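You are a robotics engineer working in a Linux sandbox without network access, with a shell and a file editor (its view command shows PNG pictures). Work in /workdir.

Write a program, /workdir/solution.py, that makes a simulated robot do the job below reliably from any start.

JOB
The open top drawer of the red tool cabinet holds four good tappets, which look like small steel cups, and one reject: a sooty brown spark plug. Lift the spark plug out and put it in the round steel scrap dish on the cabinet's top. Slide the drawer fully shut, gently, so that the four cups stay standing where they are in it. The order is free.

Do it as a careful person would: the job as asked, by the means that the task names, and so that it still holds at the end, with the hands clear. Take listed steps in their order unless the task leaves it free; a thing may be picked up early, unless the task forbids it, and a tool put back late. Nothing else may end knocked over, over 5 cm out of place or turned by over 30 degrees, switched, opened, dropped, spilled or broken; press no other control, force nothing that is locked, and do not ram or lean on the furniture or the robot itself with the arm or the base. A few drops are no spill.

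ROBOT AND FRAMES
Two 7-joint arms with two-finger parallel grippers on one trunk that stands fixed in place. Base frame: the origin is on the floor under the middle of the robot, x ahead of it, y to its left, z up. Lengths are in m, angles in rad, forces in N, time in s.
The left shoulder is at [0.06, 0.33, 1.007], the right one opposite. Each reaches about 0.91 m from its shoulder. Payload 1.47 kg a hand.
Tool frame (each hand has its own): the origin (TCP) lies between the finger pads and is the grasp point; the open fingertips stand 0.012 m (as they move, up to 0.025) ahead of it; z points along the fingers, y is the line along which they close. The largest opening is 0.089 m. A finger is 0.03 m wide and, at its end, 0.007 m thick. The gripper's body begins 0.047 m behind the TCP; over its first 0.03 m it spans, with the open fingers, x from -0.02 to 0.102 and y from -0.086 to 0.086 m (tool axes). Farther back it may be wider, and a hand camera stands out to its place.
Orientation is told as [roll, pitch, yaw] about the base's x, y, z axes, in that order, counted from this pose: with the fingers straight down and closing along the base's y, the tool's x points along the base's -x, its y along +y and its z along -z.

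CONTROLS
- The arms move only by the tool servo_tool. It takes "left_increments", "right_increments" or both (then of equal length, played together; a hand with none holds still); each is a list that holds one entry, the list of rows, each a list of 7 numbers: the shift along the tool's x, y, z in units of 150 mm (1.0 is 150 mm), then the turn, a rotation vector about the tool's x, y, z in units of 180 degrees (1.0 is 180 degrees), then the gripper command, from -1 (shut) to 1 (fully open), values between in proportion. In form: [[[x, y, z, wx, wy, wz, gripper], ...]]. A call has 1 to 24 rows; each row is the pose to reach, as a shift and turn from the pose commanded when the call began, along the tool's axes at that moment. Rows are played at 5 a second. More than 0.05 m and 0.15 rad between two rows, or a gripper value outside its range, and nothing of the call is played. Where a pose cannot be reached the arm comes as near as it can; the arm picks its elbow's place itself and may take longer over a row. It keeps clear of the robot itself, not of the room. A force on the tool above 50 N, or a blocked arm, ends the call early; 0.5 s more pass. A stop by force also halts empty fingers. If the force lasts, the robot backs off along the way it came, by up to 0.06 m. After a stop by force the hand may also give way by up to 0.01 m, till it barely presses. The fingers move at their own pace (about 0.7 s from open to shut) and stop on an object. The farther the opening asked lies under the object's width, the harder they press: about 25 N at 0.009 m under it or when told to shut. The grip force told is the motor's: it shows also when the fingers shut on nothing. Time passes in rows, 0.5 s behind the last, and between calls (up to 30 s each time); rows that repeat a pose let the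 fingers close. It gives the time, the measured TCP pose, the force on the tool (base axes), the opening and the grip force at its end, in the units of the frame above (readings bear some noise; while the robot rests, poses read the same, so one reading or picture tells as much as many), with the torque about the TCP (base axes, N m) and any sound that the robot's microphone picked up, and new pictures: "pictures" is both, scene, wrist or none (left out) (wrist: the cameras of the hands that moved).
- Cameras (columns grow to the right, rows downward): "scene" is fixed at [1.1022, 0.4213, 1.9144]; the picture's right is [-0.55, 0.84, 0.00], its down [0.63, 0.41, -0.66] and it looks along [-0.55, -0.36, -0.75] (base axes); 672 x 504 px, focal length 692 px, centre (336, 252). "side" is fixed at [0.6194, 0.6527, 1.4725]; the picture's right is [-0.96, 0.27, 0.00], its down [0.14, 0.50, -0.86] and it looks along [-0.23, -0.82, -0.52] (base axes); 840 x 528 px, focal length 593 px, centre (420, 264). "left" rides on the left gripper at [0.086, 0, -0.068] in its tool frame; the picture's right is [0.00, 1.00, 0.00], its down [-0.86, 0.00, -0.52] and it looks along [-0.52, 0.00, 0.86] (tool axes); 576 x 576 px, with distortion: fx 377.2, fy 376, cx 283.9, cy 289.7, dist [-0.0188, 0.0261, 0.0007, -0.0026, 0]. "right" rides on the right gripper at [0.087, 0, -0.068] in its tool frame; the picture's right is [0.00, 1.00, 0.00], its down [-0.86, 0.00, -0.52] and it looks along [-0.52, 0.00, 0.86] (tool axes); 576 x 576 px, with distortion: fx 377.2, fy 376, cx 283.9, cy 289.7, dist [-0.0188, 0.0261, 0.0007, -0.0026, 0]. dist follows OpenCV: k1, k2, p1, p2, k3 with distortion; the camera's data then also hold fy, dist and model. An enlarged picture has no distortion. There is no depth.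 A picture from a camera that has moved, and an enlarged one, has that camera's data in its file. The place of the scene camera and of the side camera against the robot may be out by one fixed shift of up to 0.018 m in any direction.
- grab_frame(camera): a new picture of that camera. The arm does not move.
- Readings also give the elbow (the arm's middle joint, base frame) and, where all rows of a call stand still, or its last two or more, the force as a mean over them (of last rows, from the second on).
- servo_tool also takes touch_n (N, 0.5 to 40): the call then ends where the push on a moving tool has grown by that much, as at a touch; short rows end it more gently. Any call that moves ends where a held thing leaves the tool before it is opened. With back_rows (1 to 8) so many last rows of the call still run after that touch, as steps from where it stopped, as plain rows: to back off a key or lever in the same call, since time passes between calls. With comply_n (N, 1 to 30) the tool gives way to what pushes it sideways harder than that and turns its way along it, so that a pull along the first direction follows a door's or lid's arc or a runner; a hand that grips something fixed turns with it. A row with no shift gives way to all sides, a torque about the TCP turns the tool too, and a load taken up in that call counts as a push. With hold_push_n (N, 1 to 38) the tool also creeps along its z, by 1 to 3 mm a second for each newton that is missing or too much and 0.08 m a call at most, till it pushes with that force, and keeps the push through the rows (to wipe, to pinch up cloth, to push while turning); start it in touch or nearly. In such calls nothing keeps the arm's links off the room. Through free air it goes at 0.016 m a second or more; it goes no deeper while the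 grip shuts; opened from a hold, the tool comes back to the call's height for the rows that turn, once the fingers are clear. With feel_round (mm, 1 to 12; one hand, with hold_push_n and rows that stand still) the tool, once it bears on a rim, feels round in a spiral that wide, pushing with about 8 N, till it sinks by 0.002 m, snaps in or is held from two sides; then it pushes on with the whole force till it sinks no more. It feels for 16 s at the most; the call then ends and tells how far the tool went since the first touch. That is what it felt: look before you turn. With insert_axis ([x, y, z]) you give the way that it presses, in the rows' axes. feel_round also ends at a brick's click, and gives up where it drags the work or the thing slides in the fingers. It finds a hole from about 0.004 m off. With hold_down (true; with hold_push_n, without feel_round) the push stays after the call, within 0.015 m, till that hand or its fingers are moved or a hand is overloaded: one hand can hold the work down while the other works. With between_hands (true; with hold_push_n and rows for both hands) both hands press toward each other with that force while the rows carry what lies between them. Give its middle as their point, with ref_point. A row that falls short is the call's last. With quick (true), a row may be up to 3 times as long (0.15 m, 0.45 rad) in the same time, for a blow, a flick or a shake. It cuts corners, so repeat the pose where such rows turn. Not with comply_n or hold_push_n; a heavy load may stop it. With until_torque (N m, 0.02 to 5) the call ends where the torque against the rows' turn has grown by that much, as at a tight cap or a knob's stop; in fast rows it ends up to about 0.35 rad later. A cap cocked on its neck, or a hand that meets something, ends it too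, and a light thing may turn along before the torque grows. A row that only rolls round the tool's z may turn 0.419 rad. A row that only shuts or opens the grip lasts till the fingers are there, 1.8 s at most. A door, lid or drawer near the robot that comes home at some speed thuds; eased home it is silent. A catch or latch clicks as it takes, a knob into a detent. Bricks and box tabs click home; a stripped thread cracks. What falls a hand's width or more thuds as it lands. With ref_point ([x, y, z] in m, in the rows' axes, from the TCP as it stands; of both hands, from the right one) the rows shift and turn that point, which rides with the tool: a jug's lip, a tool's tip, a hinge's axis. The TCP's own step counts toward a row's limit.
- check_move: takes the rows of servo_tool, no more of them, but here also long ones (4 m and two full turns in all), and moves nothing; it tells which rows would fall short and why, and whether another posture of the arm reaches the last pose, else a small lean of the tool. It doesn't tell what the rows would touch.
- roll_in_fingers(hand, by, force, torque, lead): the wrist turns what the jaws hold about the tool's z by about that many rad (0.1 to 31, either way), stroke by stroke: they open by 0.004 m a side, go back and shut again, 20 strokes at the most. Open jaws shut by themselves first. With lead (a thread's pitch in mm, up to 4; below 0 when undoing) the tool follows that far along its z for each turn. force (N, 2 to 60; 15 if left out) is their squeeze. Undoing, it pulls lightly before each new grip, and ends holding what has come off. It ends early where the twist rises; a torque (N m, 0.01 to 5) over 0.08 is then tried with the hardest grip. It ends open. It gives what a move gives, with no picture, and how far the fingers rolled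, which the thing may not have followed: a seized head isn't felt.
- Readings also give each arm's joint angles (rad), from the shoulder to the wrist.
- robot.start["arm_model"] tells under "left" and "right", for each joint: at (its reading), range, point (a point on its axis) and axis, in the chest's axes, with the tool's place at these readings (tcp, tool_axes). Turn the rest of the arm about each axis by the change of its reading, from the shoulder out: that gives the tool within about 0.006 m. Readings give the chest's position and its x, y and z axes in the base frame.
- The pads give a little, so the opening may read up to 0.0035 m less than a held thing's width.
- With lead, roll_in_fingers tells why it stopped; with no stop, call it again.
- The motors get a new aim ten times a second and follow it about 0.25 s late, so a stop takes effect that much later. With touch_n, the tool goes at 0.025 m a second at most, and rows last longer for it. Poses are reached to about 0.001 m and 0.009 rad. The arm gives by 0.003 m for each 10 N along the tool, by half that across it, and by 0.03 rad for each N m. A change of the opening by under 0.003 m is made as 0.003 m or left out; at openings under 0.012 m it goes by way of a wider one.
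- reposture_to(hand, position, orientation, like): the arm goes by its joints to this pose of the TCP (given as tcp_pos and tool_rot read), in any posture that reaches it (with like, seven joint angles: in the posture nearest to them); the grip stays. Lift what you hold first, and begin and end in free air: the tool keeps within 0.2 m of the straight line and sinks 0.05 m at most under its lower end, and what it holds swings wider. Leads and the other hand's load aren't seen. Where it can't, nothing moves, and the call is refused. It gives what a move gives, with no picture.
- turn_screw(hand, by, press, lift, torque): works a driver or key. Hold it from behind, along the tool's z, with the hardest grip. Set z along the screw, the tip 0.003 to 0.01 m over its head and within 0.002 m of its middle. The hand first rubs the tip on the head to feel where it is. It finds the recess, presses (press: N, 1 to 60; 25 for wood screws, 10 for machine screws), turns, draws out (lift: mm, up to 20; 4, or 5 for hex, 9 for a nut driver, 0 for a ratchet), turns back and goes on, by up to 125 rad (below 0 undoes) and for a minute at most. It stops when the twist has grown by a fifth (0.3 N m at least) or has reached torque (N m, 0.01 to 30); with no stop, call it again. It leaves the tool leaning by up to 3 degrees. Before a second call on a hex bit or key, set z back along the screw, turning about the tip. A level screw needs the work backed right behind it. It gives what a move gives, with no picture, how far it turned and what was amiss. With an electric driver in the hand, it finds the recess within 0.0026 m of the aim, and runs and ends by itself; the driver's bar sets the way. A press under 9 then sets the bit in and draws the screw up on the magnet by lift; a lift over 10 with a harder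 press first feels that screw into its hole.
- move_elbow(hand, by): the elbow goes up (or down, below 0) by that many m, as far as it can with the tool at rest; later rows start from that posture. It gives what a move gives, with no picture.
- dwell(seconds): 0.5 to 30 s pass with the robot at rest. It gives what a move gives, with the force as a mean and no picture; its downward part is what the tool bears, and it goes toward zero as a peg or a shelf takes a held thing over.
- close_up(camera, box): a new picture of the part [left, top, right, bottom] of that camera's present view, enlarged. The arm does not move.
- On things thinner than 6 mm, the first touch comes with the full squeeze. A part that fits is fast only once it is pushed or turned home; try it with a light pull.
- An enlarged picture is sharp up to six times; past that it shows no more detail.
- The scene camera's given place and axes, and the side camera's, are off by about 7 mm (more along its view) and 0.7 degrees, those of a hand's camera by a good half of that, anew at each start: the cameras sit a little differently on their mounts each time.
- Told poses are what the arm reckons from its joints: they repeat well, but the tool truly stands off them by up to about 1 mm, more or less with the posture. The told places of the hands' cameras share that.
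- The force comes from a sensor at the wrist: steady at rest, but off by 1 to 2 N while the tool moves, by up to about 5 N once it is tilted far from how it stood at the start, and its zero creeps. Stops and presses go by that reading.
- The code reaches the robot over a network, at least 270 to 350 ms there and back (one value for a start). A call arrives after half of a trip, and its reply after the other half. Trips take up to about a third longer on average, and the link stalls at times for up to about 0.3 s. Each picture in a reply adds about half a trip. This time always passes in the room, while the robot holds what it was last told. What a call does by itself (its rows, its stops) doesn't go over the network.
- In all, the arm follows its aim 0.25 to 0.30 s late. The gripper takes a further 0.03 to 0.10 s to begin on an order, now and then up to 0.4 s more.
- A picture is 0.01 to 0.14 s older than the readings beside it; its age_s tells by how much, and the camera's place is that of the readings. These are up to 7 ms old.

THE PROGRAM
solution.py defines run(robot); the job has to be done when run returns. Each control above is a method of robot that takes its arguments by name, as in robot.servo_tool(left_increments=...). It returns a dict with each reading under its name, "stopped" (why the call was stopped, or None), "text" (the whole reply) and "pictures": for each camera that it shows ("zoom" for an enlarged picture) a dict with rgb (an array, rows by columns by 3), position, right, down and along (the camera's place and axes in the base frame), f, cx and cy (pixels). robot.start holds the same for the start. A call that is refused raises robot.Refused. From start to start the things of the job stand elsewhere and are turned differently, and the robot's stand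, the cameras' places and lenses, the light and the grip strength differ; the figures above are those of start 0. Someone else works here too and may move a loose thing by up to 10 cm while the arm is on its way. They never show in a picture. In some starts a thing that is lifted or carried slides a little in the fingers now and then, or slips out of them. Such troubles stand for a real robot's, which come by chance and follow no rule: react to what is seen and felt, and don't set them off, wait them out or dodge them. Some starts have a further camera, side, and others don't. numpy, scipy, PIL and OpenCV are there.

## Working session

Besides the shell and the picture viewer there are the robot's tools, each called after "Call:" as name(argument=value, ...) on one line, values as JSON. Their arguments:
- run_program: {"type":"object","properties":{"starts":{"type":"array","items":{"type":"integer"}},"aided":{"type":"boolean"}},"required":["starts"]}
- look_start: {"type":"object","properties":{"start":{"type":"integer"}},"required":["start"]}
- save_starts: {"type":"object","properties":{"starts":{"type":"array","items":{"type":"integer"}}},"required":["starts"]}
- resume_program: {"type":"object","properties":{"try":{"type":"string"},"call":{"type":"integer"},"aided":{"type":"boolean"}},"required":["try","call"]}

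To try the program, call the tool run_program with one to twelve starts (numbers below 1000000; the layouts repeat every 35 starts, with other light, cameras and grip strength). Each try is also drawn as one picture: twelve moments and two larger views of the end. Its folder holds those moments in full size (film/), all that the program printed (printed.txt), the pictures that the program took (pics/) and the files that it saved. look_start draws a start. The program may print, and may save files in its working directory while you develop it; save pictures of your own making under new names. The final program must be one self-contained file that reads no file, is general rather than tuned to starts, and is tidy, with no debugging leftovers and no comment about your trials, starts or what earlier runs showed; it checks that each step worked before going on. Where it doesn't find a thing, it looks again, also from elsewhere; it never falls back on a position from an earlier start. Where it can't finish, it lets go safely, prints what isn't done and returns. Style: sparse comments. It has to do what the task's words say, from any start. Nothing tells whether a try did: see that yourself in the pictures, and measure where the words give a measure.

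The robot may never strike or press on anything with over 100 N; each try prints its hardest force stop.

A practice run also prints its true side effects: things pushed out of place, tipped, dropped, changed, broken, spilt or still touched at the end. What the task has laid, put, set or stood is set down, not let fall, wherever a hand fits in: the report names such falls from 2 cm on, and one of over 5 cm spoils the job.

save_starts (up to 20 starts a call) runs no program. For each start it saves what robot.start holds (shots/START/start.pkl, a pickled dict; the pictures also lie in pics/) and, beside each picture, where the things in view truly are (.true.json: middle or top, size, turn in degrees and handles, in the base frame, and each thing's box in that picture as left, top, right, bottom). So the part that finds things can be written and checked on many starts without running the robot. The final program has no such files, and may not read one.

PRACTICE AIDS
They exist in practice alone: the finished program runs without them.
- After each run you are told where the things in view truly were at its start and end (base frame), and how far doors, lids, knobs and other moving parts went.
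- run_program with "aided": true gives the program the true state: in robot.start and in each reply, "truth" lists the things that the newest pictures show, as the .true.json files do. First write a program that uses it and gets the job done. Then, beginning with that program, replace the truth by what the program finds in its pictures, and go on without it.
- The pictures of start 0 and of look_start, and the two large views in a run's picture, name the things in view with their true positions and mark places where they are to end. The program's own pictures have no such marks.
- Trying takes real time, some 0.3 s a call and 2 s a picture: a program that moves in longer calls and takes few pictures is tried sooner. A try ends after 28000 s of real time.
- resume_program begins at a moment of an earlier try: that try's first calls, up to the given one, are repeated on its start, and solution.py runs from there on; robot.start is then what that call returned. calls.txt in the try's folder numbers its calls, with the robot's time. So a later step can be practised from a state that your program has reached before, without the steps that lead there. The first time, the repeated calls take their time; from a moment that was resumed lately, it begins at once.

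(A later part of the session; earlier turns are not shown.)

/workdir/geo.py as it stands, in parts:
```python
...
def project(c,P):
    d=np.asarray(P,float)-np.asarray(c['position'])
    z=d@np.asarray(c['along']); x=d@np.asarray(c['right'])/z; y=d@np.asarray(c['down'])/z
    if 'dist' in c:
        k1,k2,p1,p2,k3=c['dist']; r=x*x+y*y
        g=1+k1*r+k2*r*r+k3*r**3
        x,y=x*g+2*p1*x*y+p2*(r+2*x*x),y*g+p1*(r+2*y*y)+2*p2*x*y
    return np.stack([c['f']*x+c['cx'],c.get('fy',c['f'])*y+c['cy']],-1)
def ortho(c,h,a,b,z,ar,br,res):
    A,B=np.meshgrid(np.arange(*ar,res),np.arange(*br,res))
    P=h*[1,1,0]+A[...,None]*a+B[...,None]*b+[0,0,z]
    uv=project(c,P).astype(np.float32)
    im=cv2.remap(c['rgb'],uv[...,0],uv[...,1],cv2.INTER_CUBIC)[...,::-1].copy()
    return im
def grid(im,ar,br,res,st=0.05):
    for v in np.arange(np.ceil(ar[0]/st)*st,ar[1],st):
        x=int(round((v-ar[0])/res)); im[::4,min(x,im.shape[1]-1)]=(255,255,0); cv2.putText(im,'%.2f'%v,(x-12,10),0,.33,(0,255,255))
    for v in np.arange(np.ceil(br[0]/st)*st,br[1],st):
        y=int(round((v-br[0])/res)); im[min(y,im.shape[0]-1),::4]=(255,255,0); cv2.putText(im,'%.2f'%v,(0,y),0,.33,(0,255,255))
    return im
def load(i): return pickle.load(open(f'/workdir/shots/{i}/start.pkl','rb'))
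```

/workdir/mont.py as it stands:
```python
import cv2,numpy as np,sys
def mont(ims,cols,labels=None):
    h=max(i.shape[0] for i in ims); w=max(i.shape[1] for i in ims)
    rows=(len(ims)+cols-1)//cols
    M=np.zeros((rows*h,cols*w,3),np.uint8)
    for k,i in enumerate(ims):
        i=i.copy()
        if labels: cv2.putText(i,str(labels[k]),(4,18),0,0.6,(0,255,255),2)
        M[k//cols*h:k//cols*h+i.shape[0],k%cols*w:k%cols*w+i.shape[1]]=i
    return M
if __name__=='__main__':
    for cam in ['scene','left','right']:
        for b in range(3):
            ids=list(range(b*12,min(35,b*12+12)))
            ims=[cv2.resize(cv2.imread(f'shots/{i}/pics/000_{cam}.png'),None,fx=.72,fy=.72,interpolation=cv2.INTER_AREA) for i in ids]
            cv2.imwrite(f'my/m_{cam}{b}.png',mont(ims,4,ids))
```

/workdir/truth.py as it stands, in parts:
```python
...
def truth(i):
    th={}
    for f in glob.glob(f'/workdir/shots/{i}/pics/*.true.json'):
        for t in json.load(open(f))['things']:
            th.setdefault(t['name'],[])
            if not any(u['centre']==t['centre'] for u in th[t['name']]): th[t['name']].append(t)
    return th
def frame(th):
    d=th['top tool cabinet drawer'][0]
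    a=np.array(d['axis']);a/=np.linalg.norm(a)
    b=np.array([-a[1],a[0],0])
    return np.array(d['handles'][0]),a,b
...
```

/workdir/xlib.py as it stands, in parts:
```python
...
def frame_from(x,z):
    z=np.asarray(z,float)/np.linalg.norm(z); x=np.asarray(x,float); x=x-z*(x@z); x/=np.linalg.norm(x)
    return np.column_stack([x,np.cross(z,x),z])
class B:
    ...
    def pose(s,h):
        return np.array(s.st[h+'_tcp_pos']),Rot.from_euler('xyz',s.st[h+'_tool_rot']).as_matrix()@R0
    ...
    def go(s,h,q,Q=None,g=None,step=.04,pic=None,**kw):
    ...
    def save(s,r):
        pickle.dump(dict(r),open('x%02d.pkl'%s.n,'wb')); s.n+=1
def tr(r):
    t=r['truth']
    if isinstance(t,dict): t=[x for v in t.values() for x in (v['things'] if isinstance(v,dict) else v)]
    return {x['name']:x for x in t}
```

```bash
cd /workdir; ls runs/004_start0 runs/004_start0/pics; head -c 3500 runs/004_start0/printed.txt; cat runs/004_start0/calls.txt | cut -c1-200
```

```text
runs/004_start0:
calls.txt
film
film.png
pics
printed.txt
solution.py
x00.pkl
x01.pkl
x02.pkl
x03.pkl
x04.pkl
x05.pkl
x06.pkl
x07.pkl
x08.pkl
x09.pkl
x10.pkl

runs/004_start0/pics:
000_left.json
000_left.png
000_right.json
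000_right.png
000_scene.json
000_scene.png
000_side.json
000_side.png
003_right.json
003_right.png
003_scene.json
003_scene.png
004_right.json
004_right.png
004_scene.json
004_scene.png
005_zoom.json
005_zoom.png
006_zoom.json
006_zoom.png
007_right.json
007_right.png
007_scene.json
007_scene.png
008_right.json
008_right.png
008_scene.json
008_scene.png
010_right.json
010_right.png
010_scene.json
010_scene.png
011_right.json
011_right.png
011_scene.json
011_scene.png
013_left.json
013_left.png
013_scene.json
013_scene.png
014_left.json
014_left.png
014_scene.json
014_scene.png
015_left.json
015_left.png
015_scene.json
015_scene.png
[{'name': 'sooty spark plug', 'centre': [0.587, 0.05, 0.848], 'size': [0.024, 0.021, 0.081], 'yaw': -135.0, 'tilt': 90, 'foot_top_z': [0.832, 0.863]}, {'name': 'steel parts dish', 'centre': [0.675, -0.107, 0.981], 'size': [0.15, 0.146, 0.042], 'yaw': -152.0, 'tilt': 0, 'foot_top_z': [0.96, 1.002]}, {'name': 'top tool cabinet drawer', 'centre': [0.633, 0.145, 0.863], 'handles': [[0.52, 0.257, 0.912]], 'moves': 'slides', 'axis': [-0.71, 0.71, 0.0], 'now': 0.22, 'shut_open': [0.0, 0.375]}]
{'stopped': None, 'text': 'right hand would fall short: row 4 (row 4: the arm is stretched; short by 0.404 m and 0.0 rad; no clear posture reaches the last pose from here)', 'right hand would fall short': 'row 4 (row 4: the arm is stretched; short by 0.404 m and 0.0 rad; no clear posture reaches the last pose from here)', 'truth': [{'name': 'sooty spark plug', 'centre': [0.587, 0.05, 0.848], 'size': [0.024, 0.021, 0.081], 'yaw': -135.0, 'tilt': 90, 'foot_top_z': [0.832, 0.863]}, {'name': 'steel parts dish', 'centre': [0.675, -0.107, 0.981], 'size': [0.15, 0.146, 0.042], 'yaw': -152.0, 'tilt': 0, 'foot_top_z': [0.96, 1.002]}, {'name': 'top tool cabinet drawer',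 'centre': [0.633, 0.145, 0.863], 'handles': [[0.52, 0.257, 0.912]], 'moves': 'slides', 'axis': [-0.71, 0.71, 0.0], 'now': 0.22, 'shut_open': [0.0, 0.375]}], 'pictures': {}}
left t 2.7 err [-0.0007  0.     -0.0003] 0.004 F [-0.4, -0.4, 0.1] w 0.0888 0.0 q [1.14, -1.016, -0.497, 1.58, -0.649, 2.405, -2.794] None
t: 2.7
left_tcp_pos: [0.2493, 0.5, 1.2497]
left_tool_rot: [-0.002, -0.001, -0.002]
left_contact_force: [-0.4, -0.4, 0.1]
left_ft_torque: [0.06, -0.05, 0.0]
left_gripper_width: 0.0888
left_grip_force: 0.0
left_joint angles: [1.14, -1.016, -0.497, 1.58, -0.649, 2.405, -2.794]
left_elbow: [-0.0109, 0.545, 1.2011]
right_tcp_pos: [0.3123, -0.0724, 1.2814]
right_tool_rot: [0.0, 0.0, 0.0]
right_contact_force: [0.2, -0.4, -0.6]
right_ft_torque: [0.04, 0.02, -0.01]
right_gripper_width: 0.0888
right_grip_force: 0.0
right_joint angles: [0.731, -0.129, 0.056, 1.232, 0.007, 2.04, -2.353]
right_elbow: [0.0691, -0.3181, 1.3039]
left joints allow a turn about the tool's z of: [0.698, -6.283]
chest position: [0.0002, -0.0, 1.007]
chest axes: [[1.0, 0.0, -0.0001], [0.0, 1.0, 0.0001], [0.0001, -0.0001, 1.0]]
right t 5.2 err [-0.0782 -0.0348  0.0368] 0.221 F [0.0, -0.4, -0.3] w 0.0888 0.1 q [0.66, 0.703, -0.017, 0.354, 0.014, 2.084, -1.925] None
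right t 7.8 err [-0.0003 -0.0002  0.0009] 0.006 F [0.3, 0.1, 0.0] w 0.0448 0.0 q [0.653, 0.745, -0.028, 0.731, 0.017, 1.662, -1.726] None
right t 10.9 err [ 0.0001 -0.0001 -0.001 ] 0.008 F [0.1, -0.1, -0.6] w 0.0448 0.1 q [0.656, 0.663, -0.014, 1.162, 0.009, 1.321, -1.707] None
right t 14.1 err [-0.0004 -0.0008 -0.0002] 0.004 F [-0.1, 0.0, -0.1] w 0.0448 0.1 q [0.679, 0.675, -0.047, 1.286, 0.031, 1.178, -1.728] None
right t 16.5 err [-0.0003 -0.0003 -0.0309] 0.003 F [-0.1, -0.2, 0.1] w 0.0444 0.1 q [0.653, 0.862, -0.019, 0.471, 0.016, 1.81, -1.716] None
right t 17.8 err [-0.0779  0.129  -0.0503] 0.008 F [0.0, 0.0, -0.3] w 0.0888 0.1 q [0.583, 0.909, -0.019, 0.342, 0.017, 1.883, -1.775] None
right t 20.5 err [-0.0006  0.0003 -0.0004] 0.006 F [-0.7, 1.2, -0.5] w 0.0888 0.0 q [0.415, 0.115, 0.021, 1.677, -0.234, 0.941, -2.609] None
right t 23.8 err [-0.0006 -0.0002  0.    ] 0.007 F [0.0, -0.2, 0.1] w 0.0888 0.1 q [0.333, -0.438, -0.138, 1.614, -0.065, 1.953, -2.958] None
left t 26.9 err [ 0.0006  0.0013 -0.0002] 0.003 F [-0.1, -0.3, 0.1] w 0.0888 0.0 q [1.663, -1.477, -0.671 0.2 s check_move
2 2.7 s servo_tool
3 5.2 s servo_tool
4 7.8 s servo_tool
5 8.5 s close_up
6 9.0 s close_up
7 10.9 s servo_tool
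8 14.1 s servo_tool
9 16.5 s servo_tool
10 17.8 s servo_tool
11 20.5 s servo_tool
12 23.8 s servo_tool
13 26.9 s servo_tool
14 29.8 s servo_tool
15 33.0 s servo_tool
```

View /workdir/runs/004_start0/film.png

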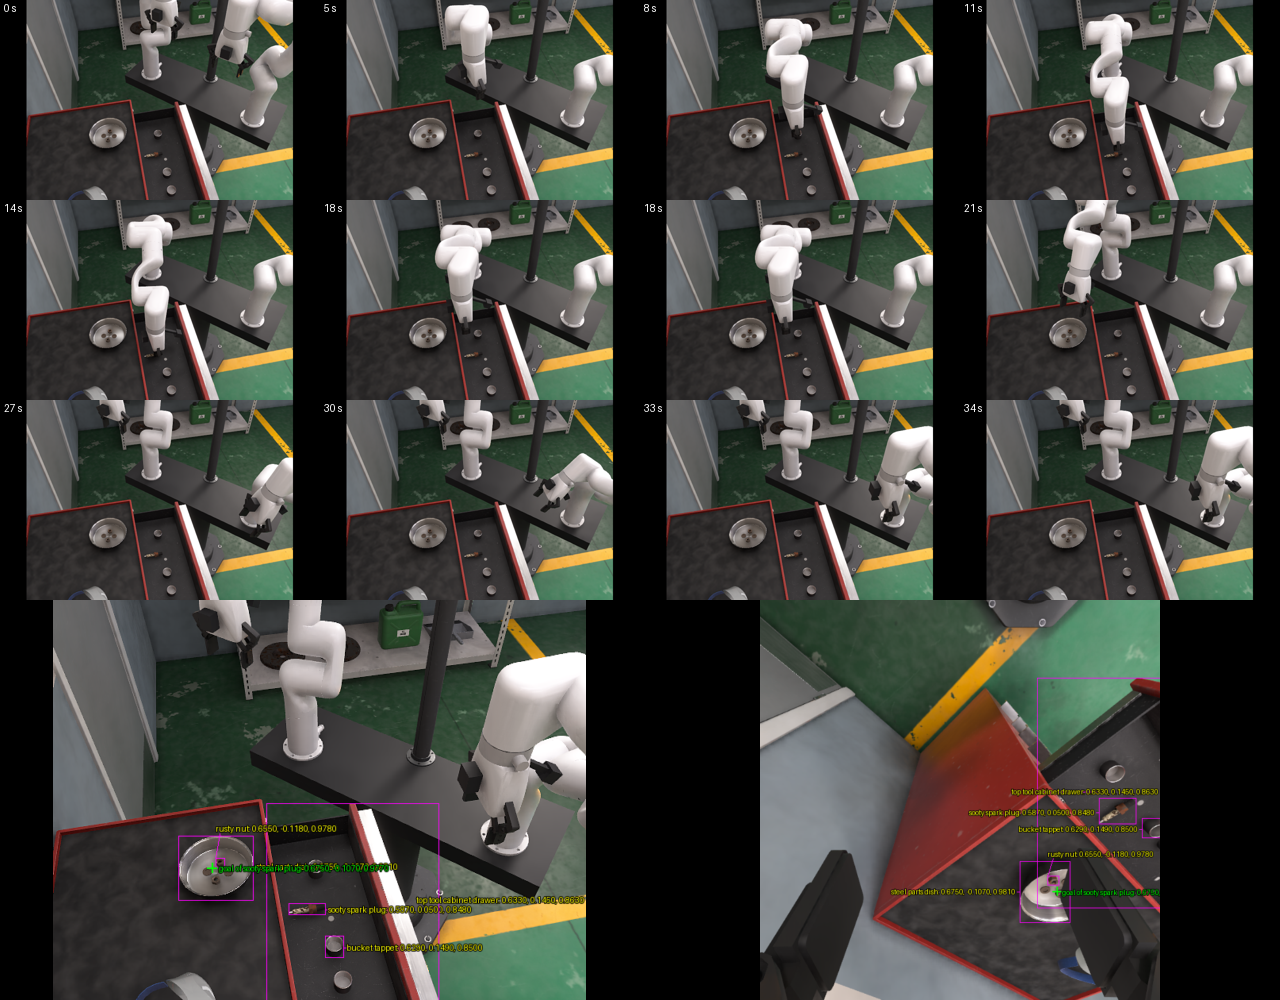

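```bash
cd /workdir; python3 -c "
import cv2
from mont import mont
d='runs/004_start0/pics/'
n=['004_right','005_zoom','007_right','008_right','011_right','014_left']
cv2.imwrite('my/a.png',mont([cv2.resize(cv2.imread(d+x+'.png'),(576,576)) for x in n],3,n))
n=['006_zoom','008_scene','011_scene','014_scene']
cv2.imwrite('my/b.png',mont([cv2.imread(d+x+'.png') for x in n],2,n))
"; cat runs/004_start0/pics/005_zoom.json; python3 -c "
import cv2;print(cv2.imread('/workdir/runs/004_start0/pics/005_zoom.png').shape)"
```

```text
{"position": [0.5168, 0.1168, 1.117], "right": [0.7045, 0.7097, 0.0013], "down": [0.6067, -0.6032, 0.5179], "along": [0.3683, -0.3641, -0.8555], "f": 1076.9, "cx": 274.8, "cy": 546.5, "age_s": 0.045}(576, 576, 3)
```

View /workdir/my/a.png

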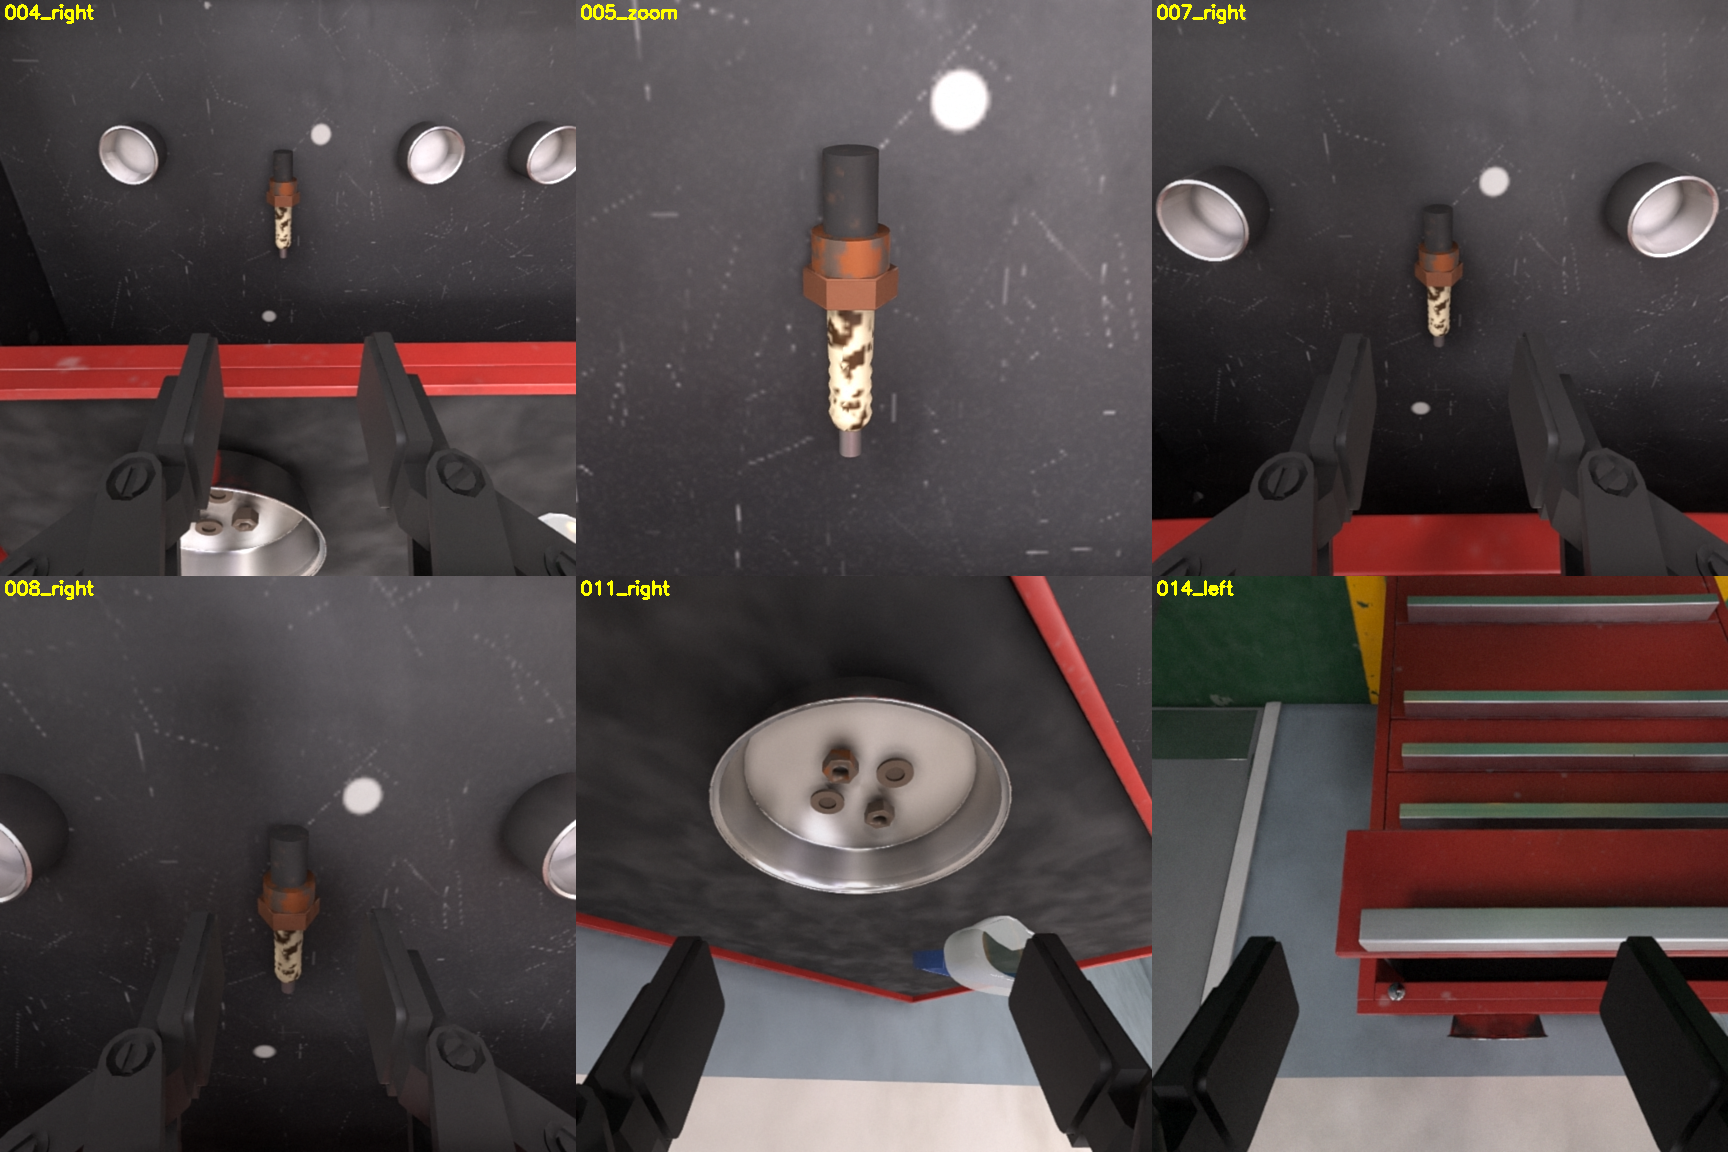

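View /workdir/my/b.png

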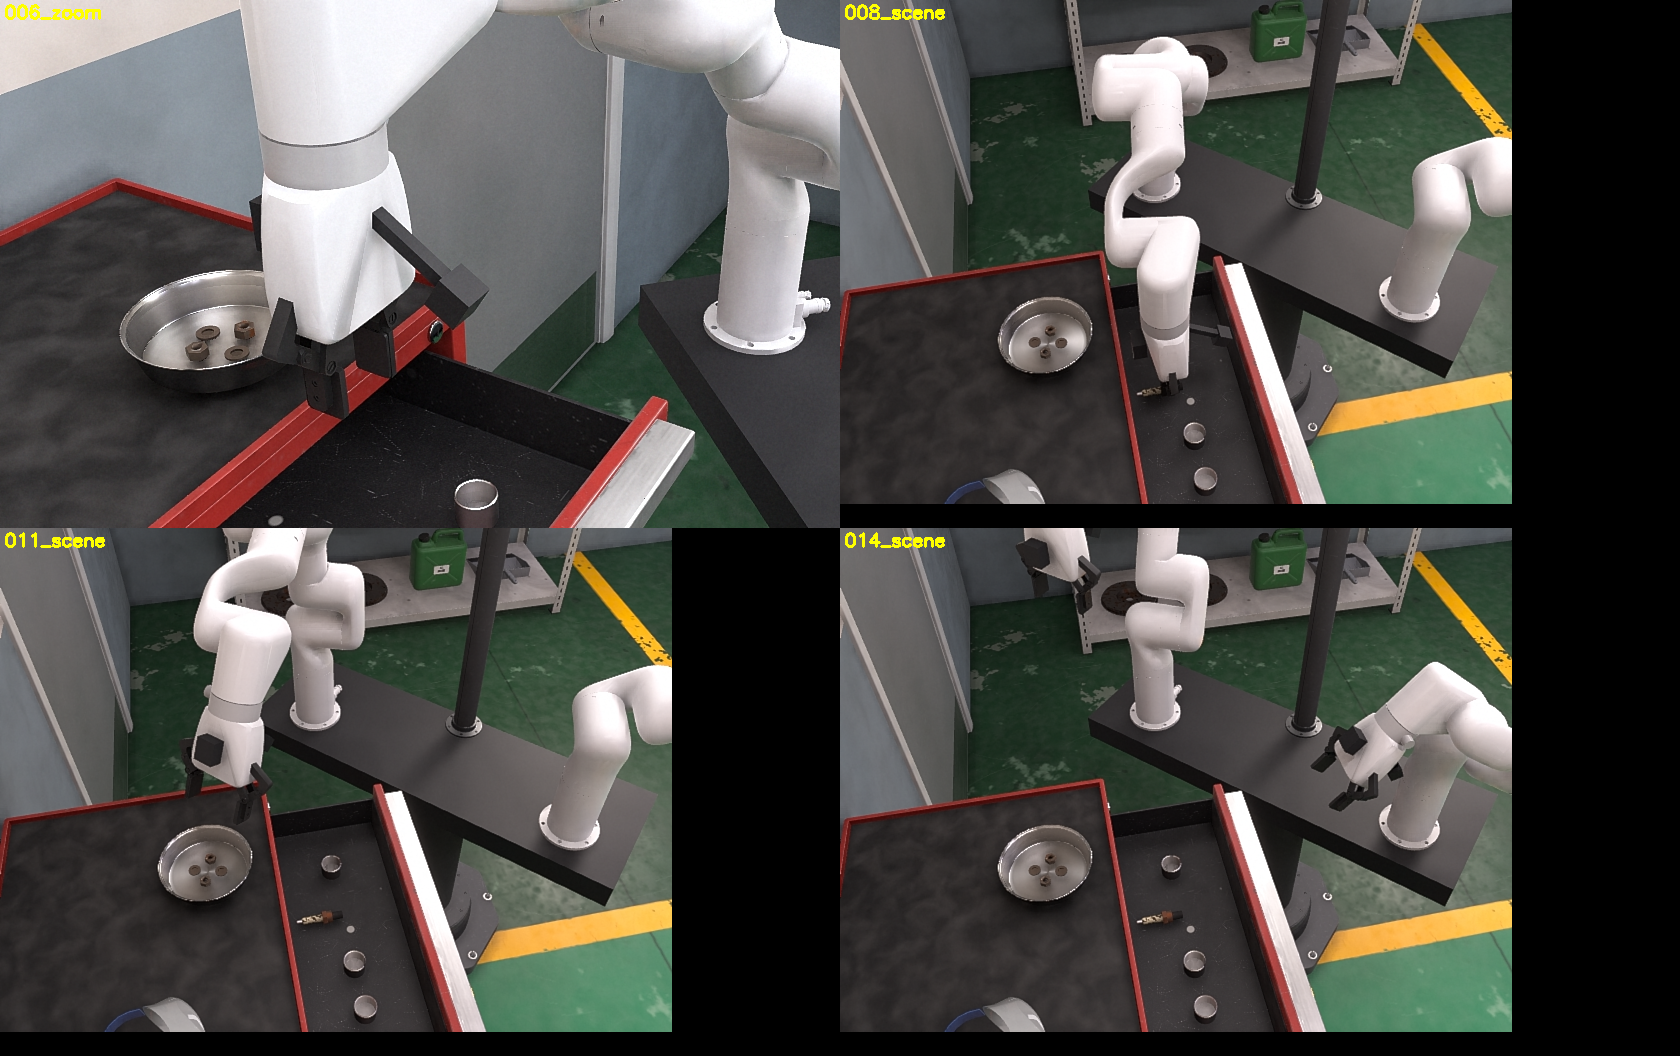

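```bash
cd /workdir; cat xlib.py > solution.py; cat >> solution.py <<'E'
def run(robot):
    b=B(robot)
    T=tr(robot.start); d=T['top tool cabinet drawer']
    a=np.array(d['axis']);a/=np.linalg.norm(a); l=np.cross(UP,a); H=np.array(d['handles'][0])
    P=np.array(T['sooty spark plug']['centre']); D=np.array(T['steel parts dish']['centre'])
    c=robot.start['pictures']['side']
    b.go('left',[.25,.6,1.2])
    p=np.array([.42,-.05,1.08])
    def shot():
        q,R=b.pose('right'); m=q-.11*R[:,2]-c['position']
        u=c['f']*(m@c['right'])/(m@c['along'])+c['cx']; v=c['f']*(m@c['down'])/(m@c['along'])+c['cy']
        r=robot.close_up(camera='side',box=[int(max(0,u-220)),int(max(0,v-140)),int(u+220),int(v+140)]); r=dict(r); r['pose']=(q,R); r['w']=b.st['right_gripper_width']; b.save(r)
    v=p+[0,0,.08]-c['position']; v/=np.linalg.norm(v)
    z=-UP-v*(-UP@v); z/=np.linalg.norm(z)
    x=np.cross(v,z)
    if x[0]>0: x=-x
    b.go('right',p,frame_from(x,z),g=0); shot()
    b.go('right',p,frame_from(-v,z),g=0); shot()
    b.go('right',p,frame_from(-v,z),g=-.5); robot.dwell(seconds=1);shot()
    b.go('right',p,frame_from(-v,z),g=1); robot.dwell(seconds=1);shot()
    b.go('right',p,frame_from(x,z),g=-1); robot.dwell(seconds=1);shot()
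    Q=frame_from(a,-UP)
    def W(u,w,z): return H*[1,1,0]+u*a+w*l+z*UP
    def probe(name,q0,q1):
        b.go('right',q0,Q); b.go('right',q1,Q,touch_n=3,step=.003); q,_=b.pose('right')
        print('PROBE',name,np.round([(q-H)@a,(q-H)@l,q[2]],4),b.st['right_contact_force']); b.go('right',q0,Q)
    b.go('right',W(-.3,.28,1.04),Q)
    probe('mat',W(-.3,.28,1.0),W(-.3,.28,.96))
    probe('rim',W(-.252,.25,1.02),W(-.252,.25,.97))
    b.go('right',W(-.16,.26,1.02),Q)
    probe('floor',W(-.17,.25,.88),W(-.17,.25,.84))
    b.go('right',W(-.16,.26,1.02),Q)
    probe('rimfront',W(-.21,.25,.975),W(-.25,.25,.975))
    b.go('right',W(-.16,.26,1.02),Q)
    probe('fronttop',W(-.042,.25,.97),W(-.042,.25,.92))
    probe('handletop',W(-.008,.25,.97),W(-.008,.25,.92))
    b.go('right',W(.04,.25,.97),Q)
    probe('handlefront',W(.04,.25,.92),W(.01,.25,.92))
    b.go('right',W(.04,.25,1.05),Q,pic='wrist')
    b.go('right',W(-.05,.3,1.15),Q,pic='wrist',g=1)
    b.go('right',W(-.15,.35,1.15),Q,pic='wrist',g=1)
    b.go('right',W(-.4,.45,1.1),frame_from(l,-UP),pic='wrist',g=1)
    b.go('right',W(-.2,.45,1.1),frame_from(l,-UP),pic='wrist',g=1)
    b.go('right',W(-.0,.42,1.0),frame_from(l,-UP),pic='wrist',g=1)
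E
```

```text
(no output)
```

Call:
run_program(starts=[0], aided=true)

```text
start 0: the program ran to its end; ended at 87 s after 46 calls; force stops 0; side effects: none; picture: runs/005_start0/film.png
truly, at the start (base frame, m): sooty spark plug middle [0.587, 0.05, 0.848], turned -135.0 degrees; steel parts dish middle [0.675, -0.107, 0.981], turned -152.0 degrees; top tool cabinet drawer middle [0.633, 0.145, 0.863], slid to 0.22 (shut 0.0, open 0.375)
truly, at the end (base frame, m): sooty spark plug middle [0.587, 0.049, 0.848], turned -135.0 degrees; steel parts dish middle [0.675, -0.107, 0.981], turned -152.0 degrees; top tool cabinet drawer middle [0.634, 0.144, 0.863], slid to 0.2187 (shut 0.0, open 0.375); bucket tappet middle [0.488, 0.007, 0.85], turned -135.0 degrees; rusty nut middle [0.655, -0.118, 0.978], turned -152.0 degrees; rusty washer middle [0.663, -0.089, 0.975], turned -32.0 degrees
truly, parts that move: top tool cabinet drawer slides from 0 (shut) to 375 (open) mm: 220 at the start, 218.7 to 220 on the way, 218.7 at the end; second tool cabinet drawer slides from 0 (shut) to 375 (open) mm: 0 at the start, 0 to 0 on the way, 0 at the end; third tool cabinet drawer slides from 0 (shut) to 375 (open) mm: 0 at the start, 0 to 0 on the way, 0 at the end
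ed pose now lies on the row's line, as far along as the tool got
PROBE fronttop [-0.0428  0.2502  0.9544] [0.0, -0.3, 0.6]
right t 58.9 err [-0.0002 -0.     -0.0001] 0.003 F [0.2, 0.0, -0.4] w 0.0 20.4 q [0.696, 0.075, 0.192, 1.946, -0.016, 1.122, -1.459] None
right t 60.2 err [-0.0004  0.0001 -0.0002] 0.007 F [0.2, 0.1, -0.1] w 0.0 20.6 q [0.733, 0.093, 0.227, 1.925, -0.023, 1.126, -1.395] None
right t 62.7 err [-0.0002  0.0002  0.032 ] 0.005 F [0.1, 0.0, 0.2] w 0.0 20.7 q [0.731, 0.108, 0.229, 1.958, -0.028, 1.079, -1.391] stopped in row 8 (right hand): the force on the tool changed by as much as was asked; the commanded pose now lies on the row's line, as far along as the tool got
PROBE handletop [-0.0077  0.25    0.952 ] [0.1, 0.0, 0.2]
right t 63.8 err [ 0.0006 -0.0004  0.    ] 0.004 F [-0.5, -0.2, -0.1] w 0.0 20.1 q [0.728, 0.093, 0.229, 1.925, -0.023, 1.126, -1.388] None
right t 65.2 err [-0.0009  0.0005  0.0004] 0.003 F [0.4, 0.0, -0.3] w 0.0 20.1 q [0.785, 0.127, 0.278, 1.883, -0.04, 1.136, -1.278] None
right t 66.5 err [ 0.0008  0.0001 -0.0006] 0.002 F [0.0, -0.2, 0.2] w 0.0 20.7 q [0.78, 0.178, 0.278, 1.972, -0.058, 1.0, -1.269] None
right t 69.4 err [-0.0047  0.0046 -0.0003] 0.004 F [-0.2, -0.2, -0.3] w 0.0 19.7 q [0.749, 0.159, 0.262, 1.995, -0.049, 0.995, -1.318] stopped in row 10 (right hand): the force on the tool changed by as much as was asked; the commanded pose now lies on the row's line, as far along as the tool got
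PROBE handlefront [0.0165 0.25   0.9197] [-0.2, -0.2, -0.3]
right t 70.7 err [-0.0008 -0.      0.0004] 0.007 F [0.0, 0.1, -0.6] w 0.0 19.8 q [0.777, 0.175, 0.284, 1.974, -0.059, 1.0, -1.274] None
right t 72.5 err [ 0.0006 -0.0003  0.0001] 0.003 F [-0.2, -0.2, -0.1] w 0.0 20.2 q [0.761, 0.099, 0.298, 1.688, -0.028, 1.358, -1.29] None
right t 75.2 err [-0.0004  0.0006 -0.0004] 0.001 F [0.0, 0.0, 0.0] w 0.0888 0.0 q [0.653, -0.087, 0.208, 1.611, 0.019, 1.616, -1.496] None
right t 77.1 err [-0.0007 -0.     -0.0006] 0.003 F [-0.1, -0.4, 0.4] w 0.0888 0.0 q [0.553, -0.246, 0.065, 1.773, 0.019, 1.614, -1.74] None
right t 81.7 err [-0.0005 -0.0009  0.0028] 0.007 F [0.1, -0.3, -0.5] w 0.0888 0.0 q [2.016, -1.281, -0.86, 1.73, -1.091, 2.173, -3.061] None
right t 84.7 err [ 0.0021  0.0014 -0.0016] 0.001 F [-0.2, -0.2, -0.1] w 0.0888 0.2 q [2.072, -1.21, -0.74, 2.075, -0.775, 2.023, -2.569] None
right t 87.0 err [-0.0007 -0.0009 -0.0008] 0.004 F [0.1, 0.2, -0.2] w 0.0888 0.0 q [2.372, -1.005, -0.915, 2.346, -0.733, 1.571, -2.155] None
```

```bash
cd /workdir; grep -B1 PROBE runs/005_start0/printed.txt | cut -c1-220; python3 -c "
import cv2,pickle
from geo import *
from mont import mont
ims=[]
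for k,ax in enumerate([0,1,1,1,0]):
    r=pickle.load(open('runs/005_start0/x%02d.pkl'%k,'rb')); c=r['pictures']['zoom']; q,R=r['pose']
    ar=(-.15,.15);br=(-.32,.06);res=.0006
    A,B=np.meshgrid(np.arange(*ar,res),np.arange(*br,res))
    uv=project(c,q+A[...,None]*R[:,ax]+B[...,None]*R[:,2]).astype(np.float32)
    im=cv2.remap(c['rgb'],uv[...,0],uv[...,1],cv2.INTER_CUBIC)[...,::-1].copy()
    im=(255*(im/255.)**.7).astype(np.uint8)
    ims.append(grid(im,ar,br,res,.02)); print(r['w'],np.linalg.norm(q-c['position']))
cv2.imwrite('my/a.png',mont(ims,3))
ims=[]
for k in range(5,11):
    r=pickle.load(open('runs/005_start0/x%02d.pkl'%k,'rb')); ims.append(r['pictures']['right']['rgb'][...,::-1])
cv2.imwrite('my/b.png',mont(ims,3))
"
```

```text
right t 30.0 err [-0.0001  0.0009  0.0239] 0.004 F [0.2, -0.3, 0.6] w 0.0 20.5 q [0.487, 0.112, -0.134, 1.859, 0.014, 1.171, -2.012] stopped in row 8 (right hand): the force on the tool changed by as much as was asked; t
PROBE mat [-0.2992  0.2794  0.9839] [0.2, -0.3, 0.6]
--
right t 35.6 err [ 0.0001 -0.      0.0241] 0.003 F [-0.2, -0.3, 0.4] w 0.0 20.7 q [0.536, 0.14, -0.075, 1.796, 0.014, 1.206, -1.901] stopped in row 12 (right hand): the force on the tool changed by as much as was asked; 
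PROBE rim [-0.2521  0.25    0.9941] [-0.2, -0.3, 0.4]
--
right t 42.0 err [0.0015 0.0009 0.0282] 0.006 F [3.9, 2.9, -1.6] w 0.0 20.1 q [0.597, 0.216, 0.026, 2.07, -0.005, 0.859, -1.73] stopped in row 6 (right hand): the force on the tool changed by as much as was asked; the co
PROBE floor [-0.1704  0.2483  0.8682] [3.9, 2.9, -1.6]
--
right t 49.6 err [-0.0091  0.0095  0.0001] 0.002 F [-0.1, 0.7, -0.2] w 0.0 20.3 q [0.503, 0.136, -0.01, 1.854, 0.003, 1.154, -1.866] stopped in row 12 (right hand): the force on the tool changed by as much as was asked; 
PROBE rimfront [-0.2369  0.2498  0.9751] [-0.1, 0.7, -0.2]
--
right t 57.8 err [ 0.0004 -0.0007  0.0344] 0.003 F [0.0, -0.3, 0.6] w 0.0 19.3 q [0.696, 0.089, 0.19, 1.972, -0.019, 1.082, -1.459] stopped in row 8 (right hand): the force on the tool changed by as much as was asked; th
PROBE fronttop [-0.0428  0.2502  0.9544] [0.0, -0.3, 0.6]
--
right t 62.7 err [-0.0002  0.0002  0.032 ] 0.005 F [0.1, 0.0, 0.2] w 0.0 20.7 q [0.731, 0.108, 0.229, 1.958, -0.028, 1.079, -1.391] stopped in row 8 (right hand): the force on the tool changed by as much as was asked; th
PROBE handletop [-0.0077  0.25    0.952 ] [0.1, 0.0, 0.2]
--
right t 69.4 err [-0.0047  0.0046 -0.0003] 0.004 F [-0.2, -0.2, -0.3] w 0.0 19.7 q [0.749, 0.159, 0.262, 1.995, -0.049, 0.995, -1.318] stopped in row 10 (right hand): the force on the tool changed by as much as was asked
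PROBE handlefront [0.0165 0.25   0.9197] [-0.2, -0.2, -0.3]
0.0448 0.8294837731987286
0.0448 0.8283482963101934
0.0228 0.8294752618372653
0.0884 0.8297175483259347
0.0 0.8295013562375892
```

View /workdir/my/a.png

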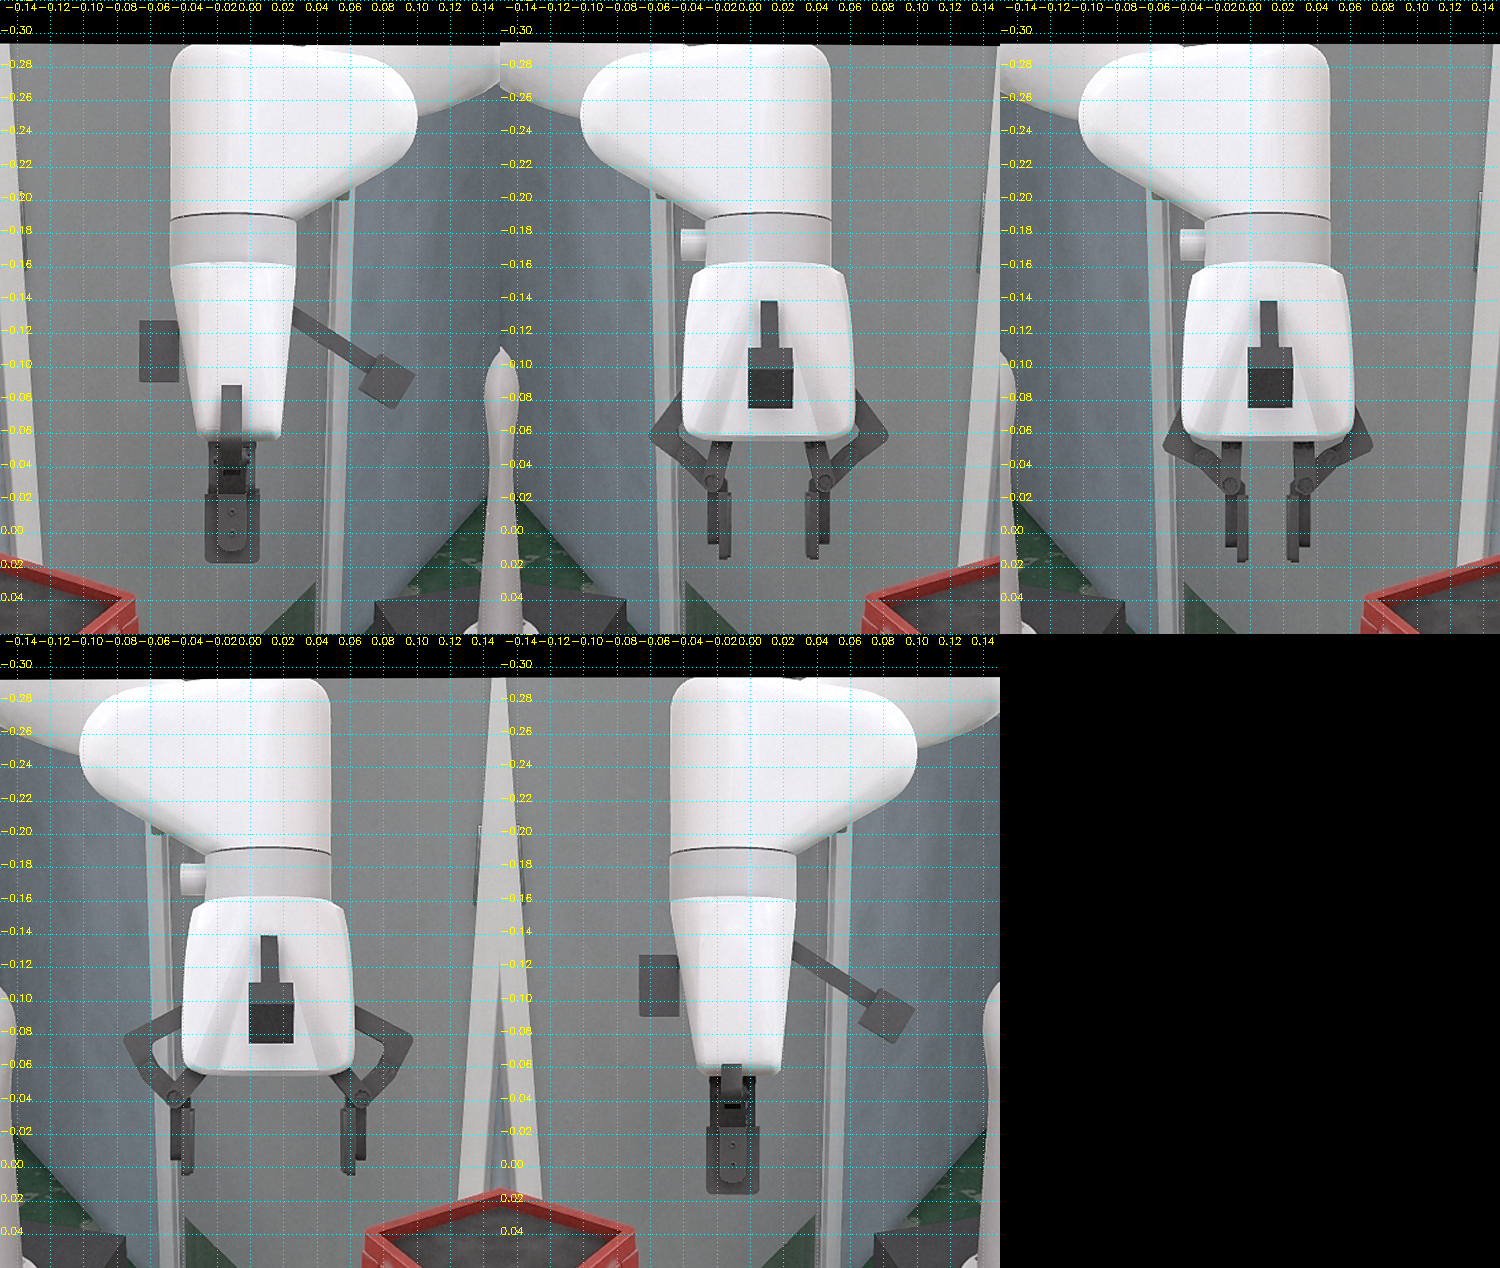

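View /workdir/my/b.png

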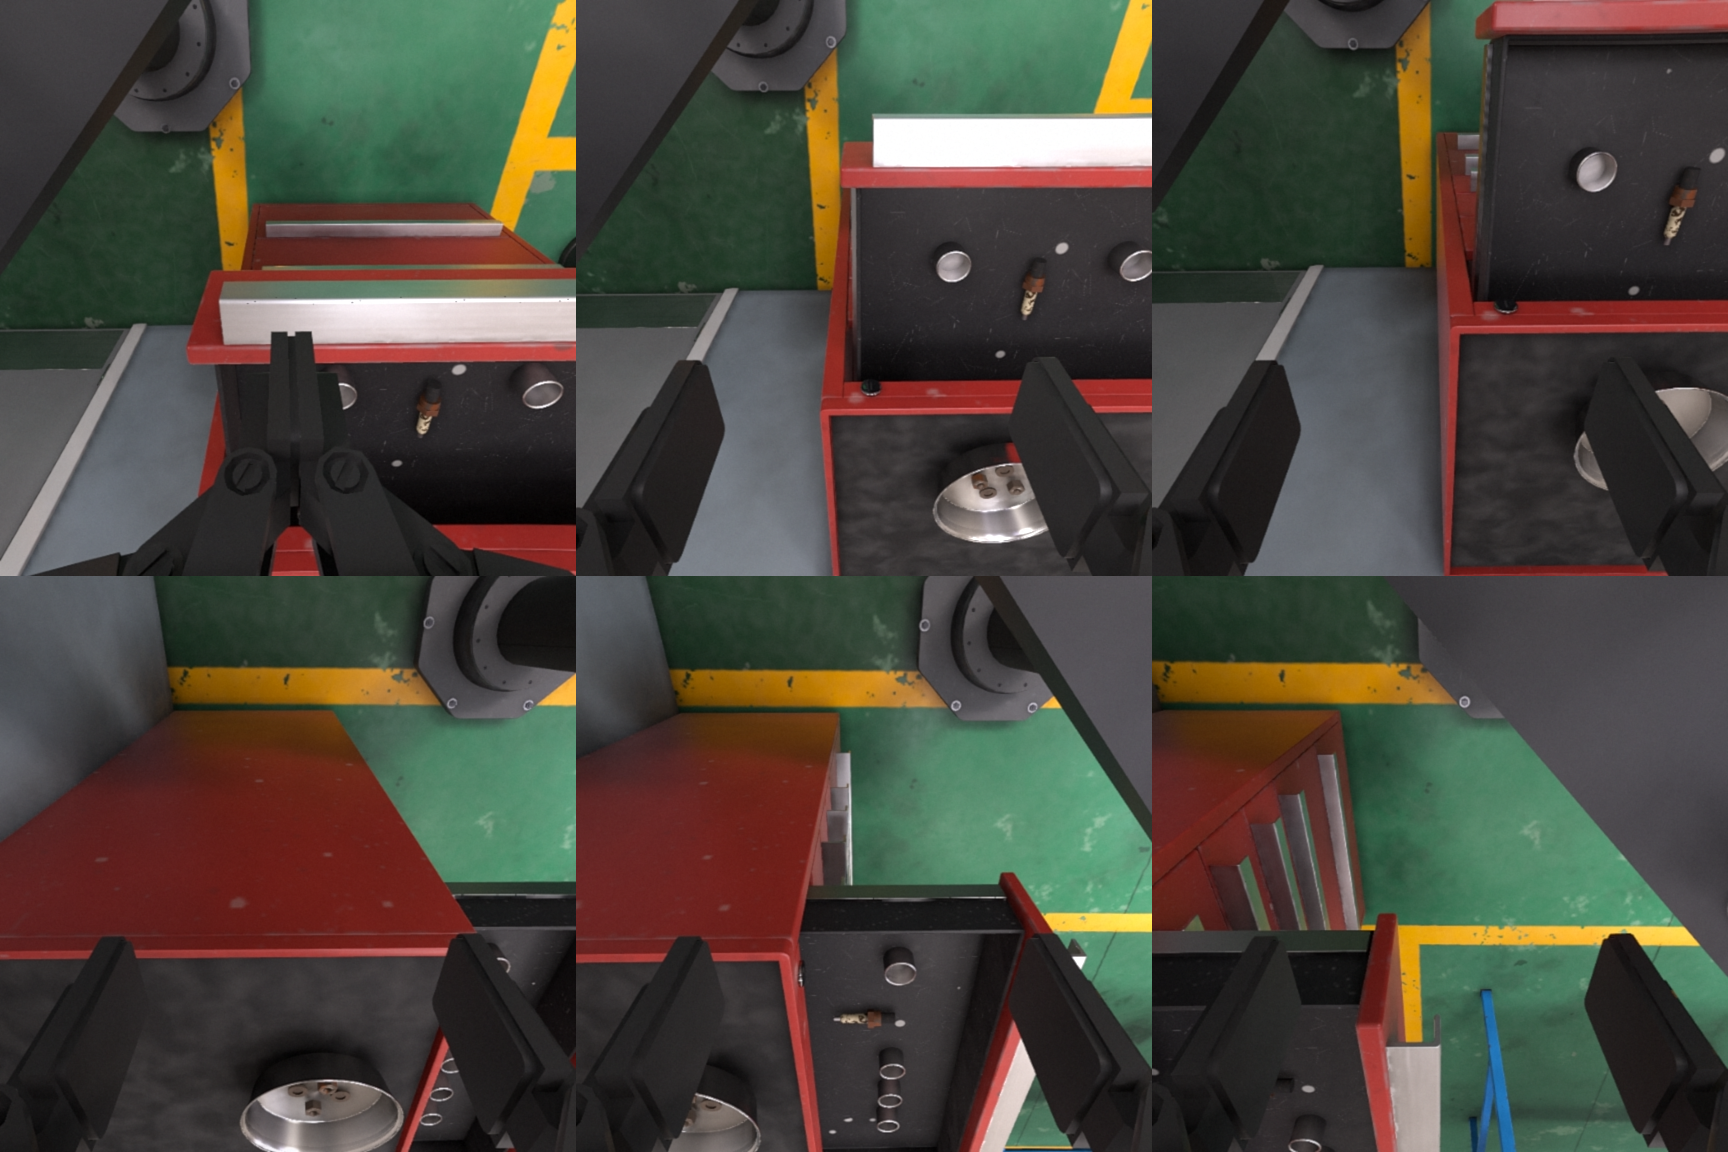

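```bash
cd /workdir; python3 -c "
import cv2,pickle
from geo import *
from mont import mont
h,a,b=frame(truth(0))
L=lambda r,k,c:pickle.load(open('runs/%s_start0/x%02d.pkl'%(r,k),'rb'))['pictures'][c]
ims=[]
def o(c,z,ca,cb,half,st):
    ar=(ca-half,ca+half);br=(cb-half,cb+half);res=half/300
    ims.append(grid(ortho(c,h,a,b,z,ar,br,res)[:600,:600].copy(),ar,br,res,st))
o(L('004',2,'zoom'),.848,-.194,.1,.06,.01)
o(L('004',7,'right'),1.002,-.367,.148,.1,.02)
o(L('004',7,'right'),.974,-.367,.148,.1,.02)
o(L('005',6,'right'),.93,-.04,.27,.08,.02)
o(L('005',7,'right'),.97,-.27,.29,.08,.02)
o(L('005',7,'right'),.905,-.12,.27,.1,.02)
cv2.imwrite('my/a.png',mont(ims,3))
"
```

```text
(no output)
```

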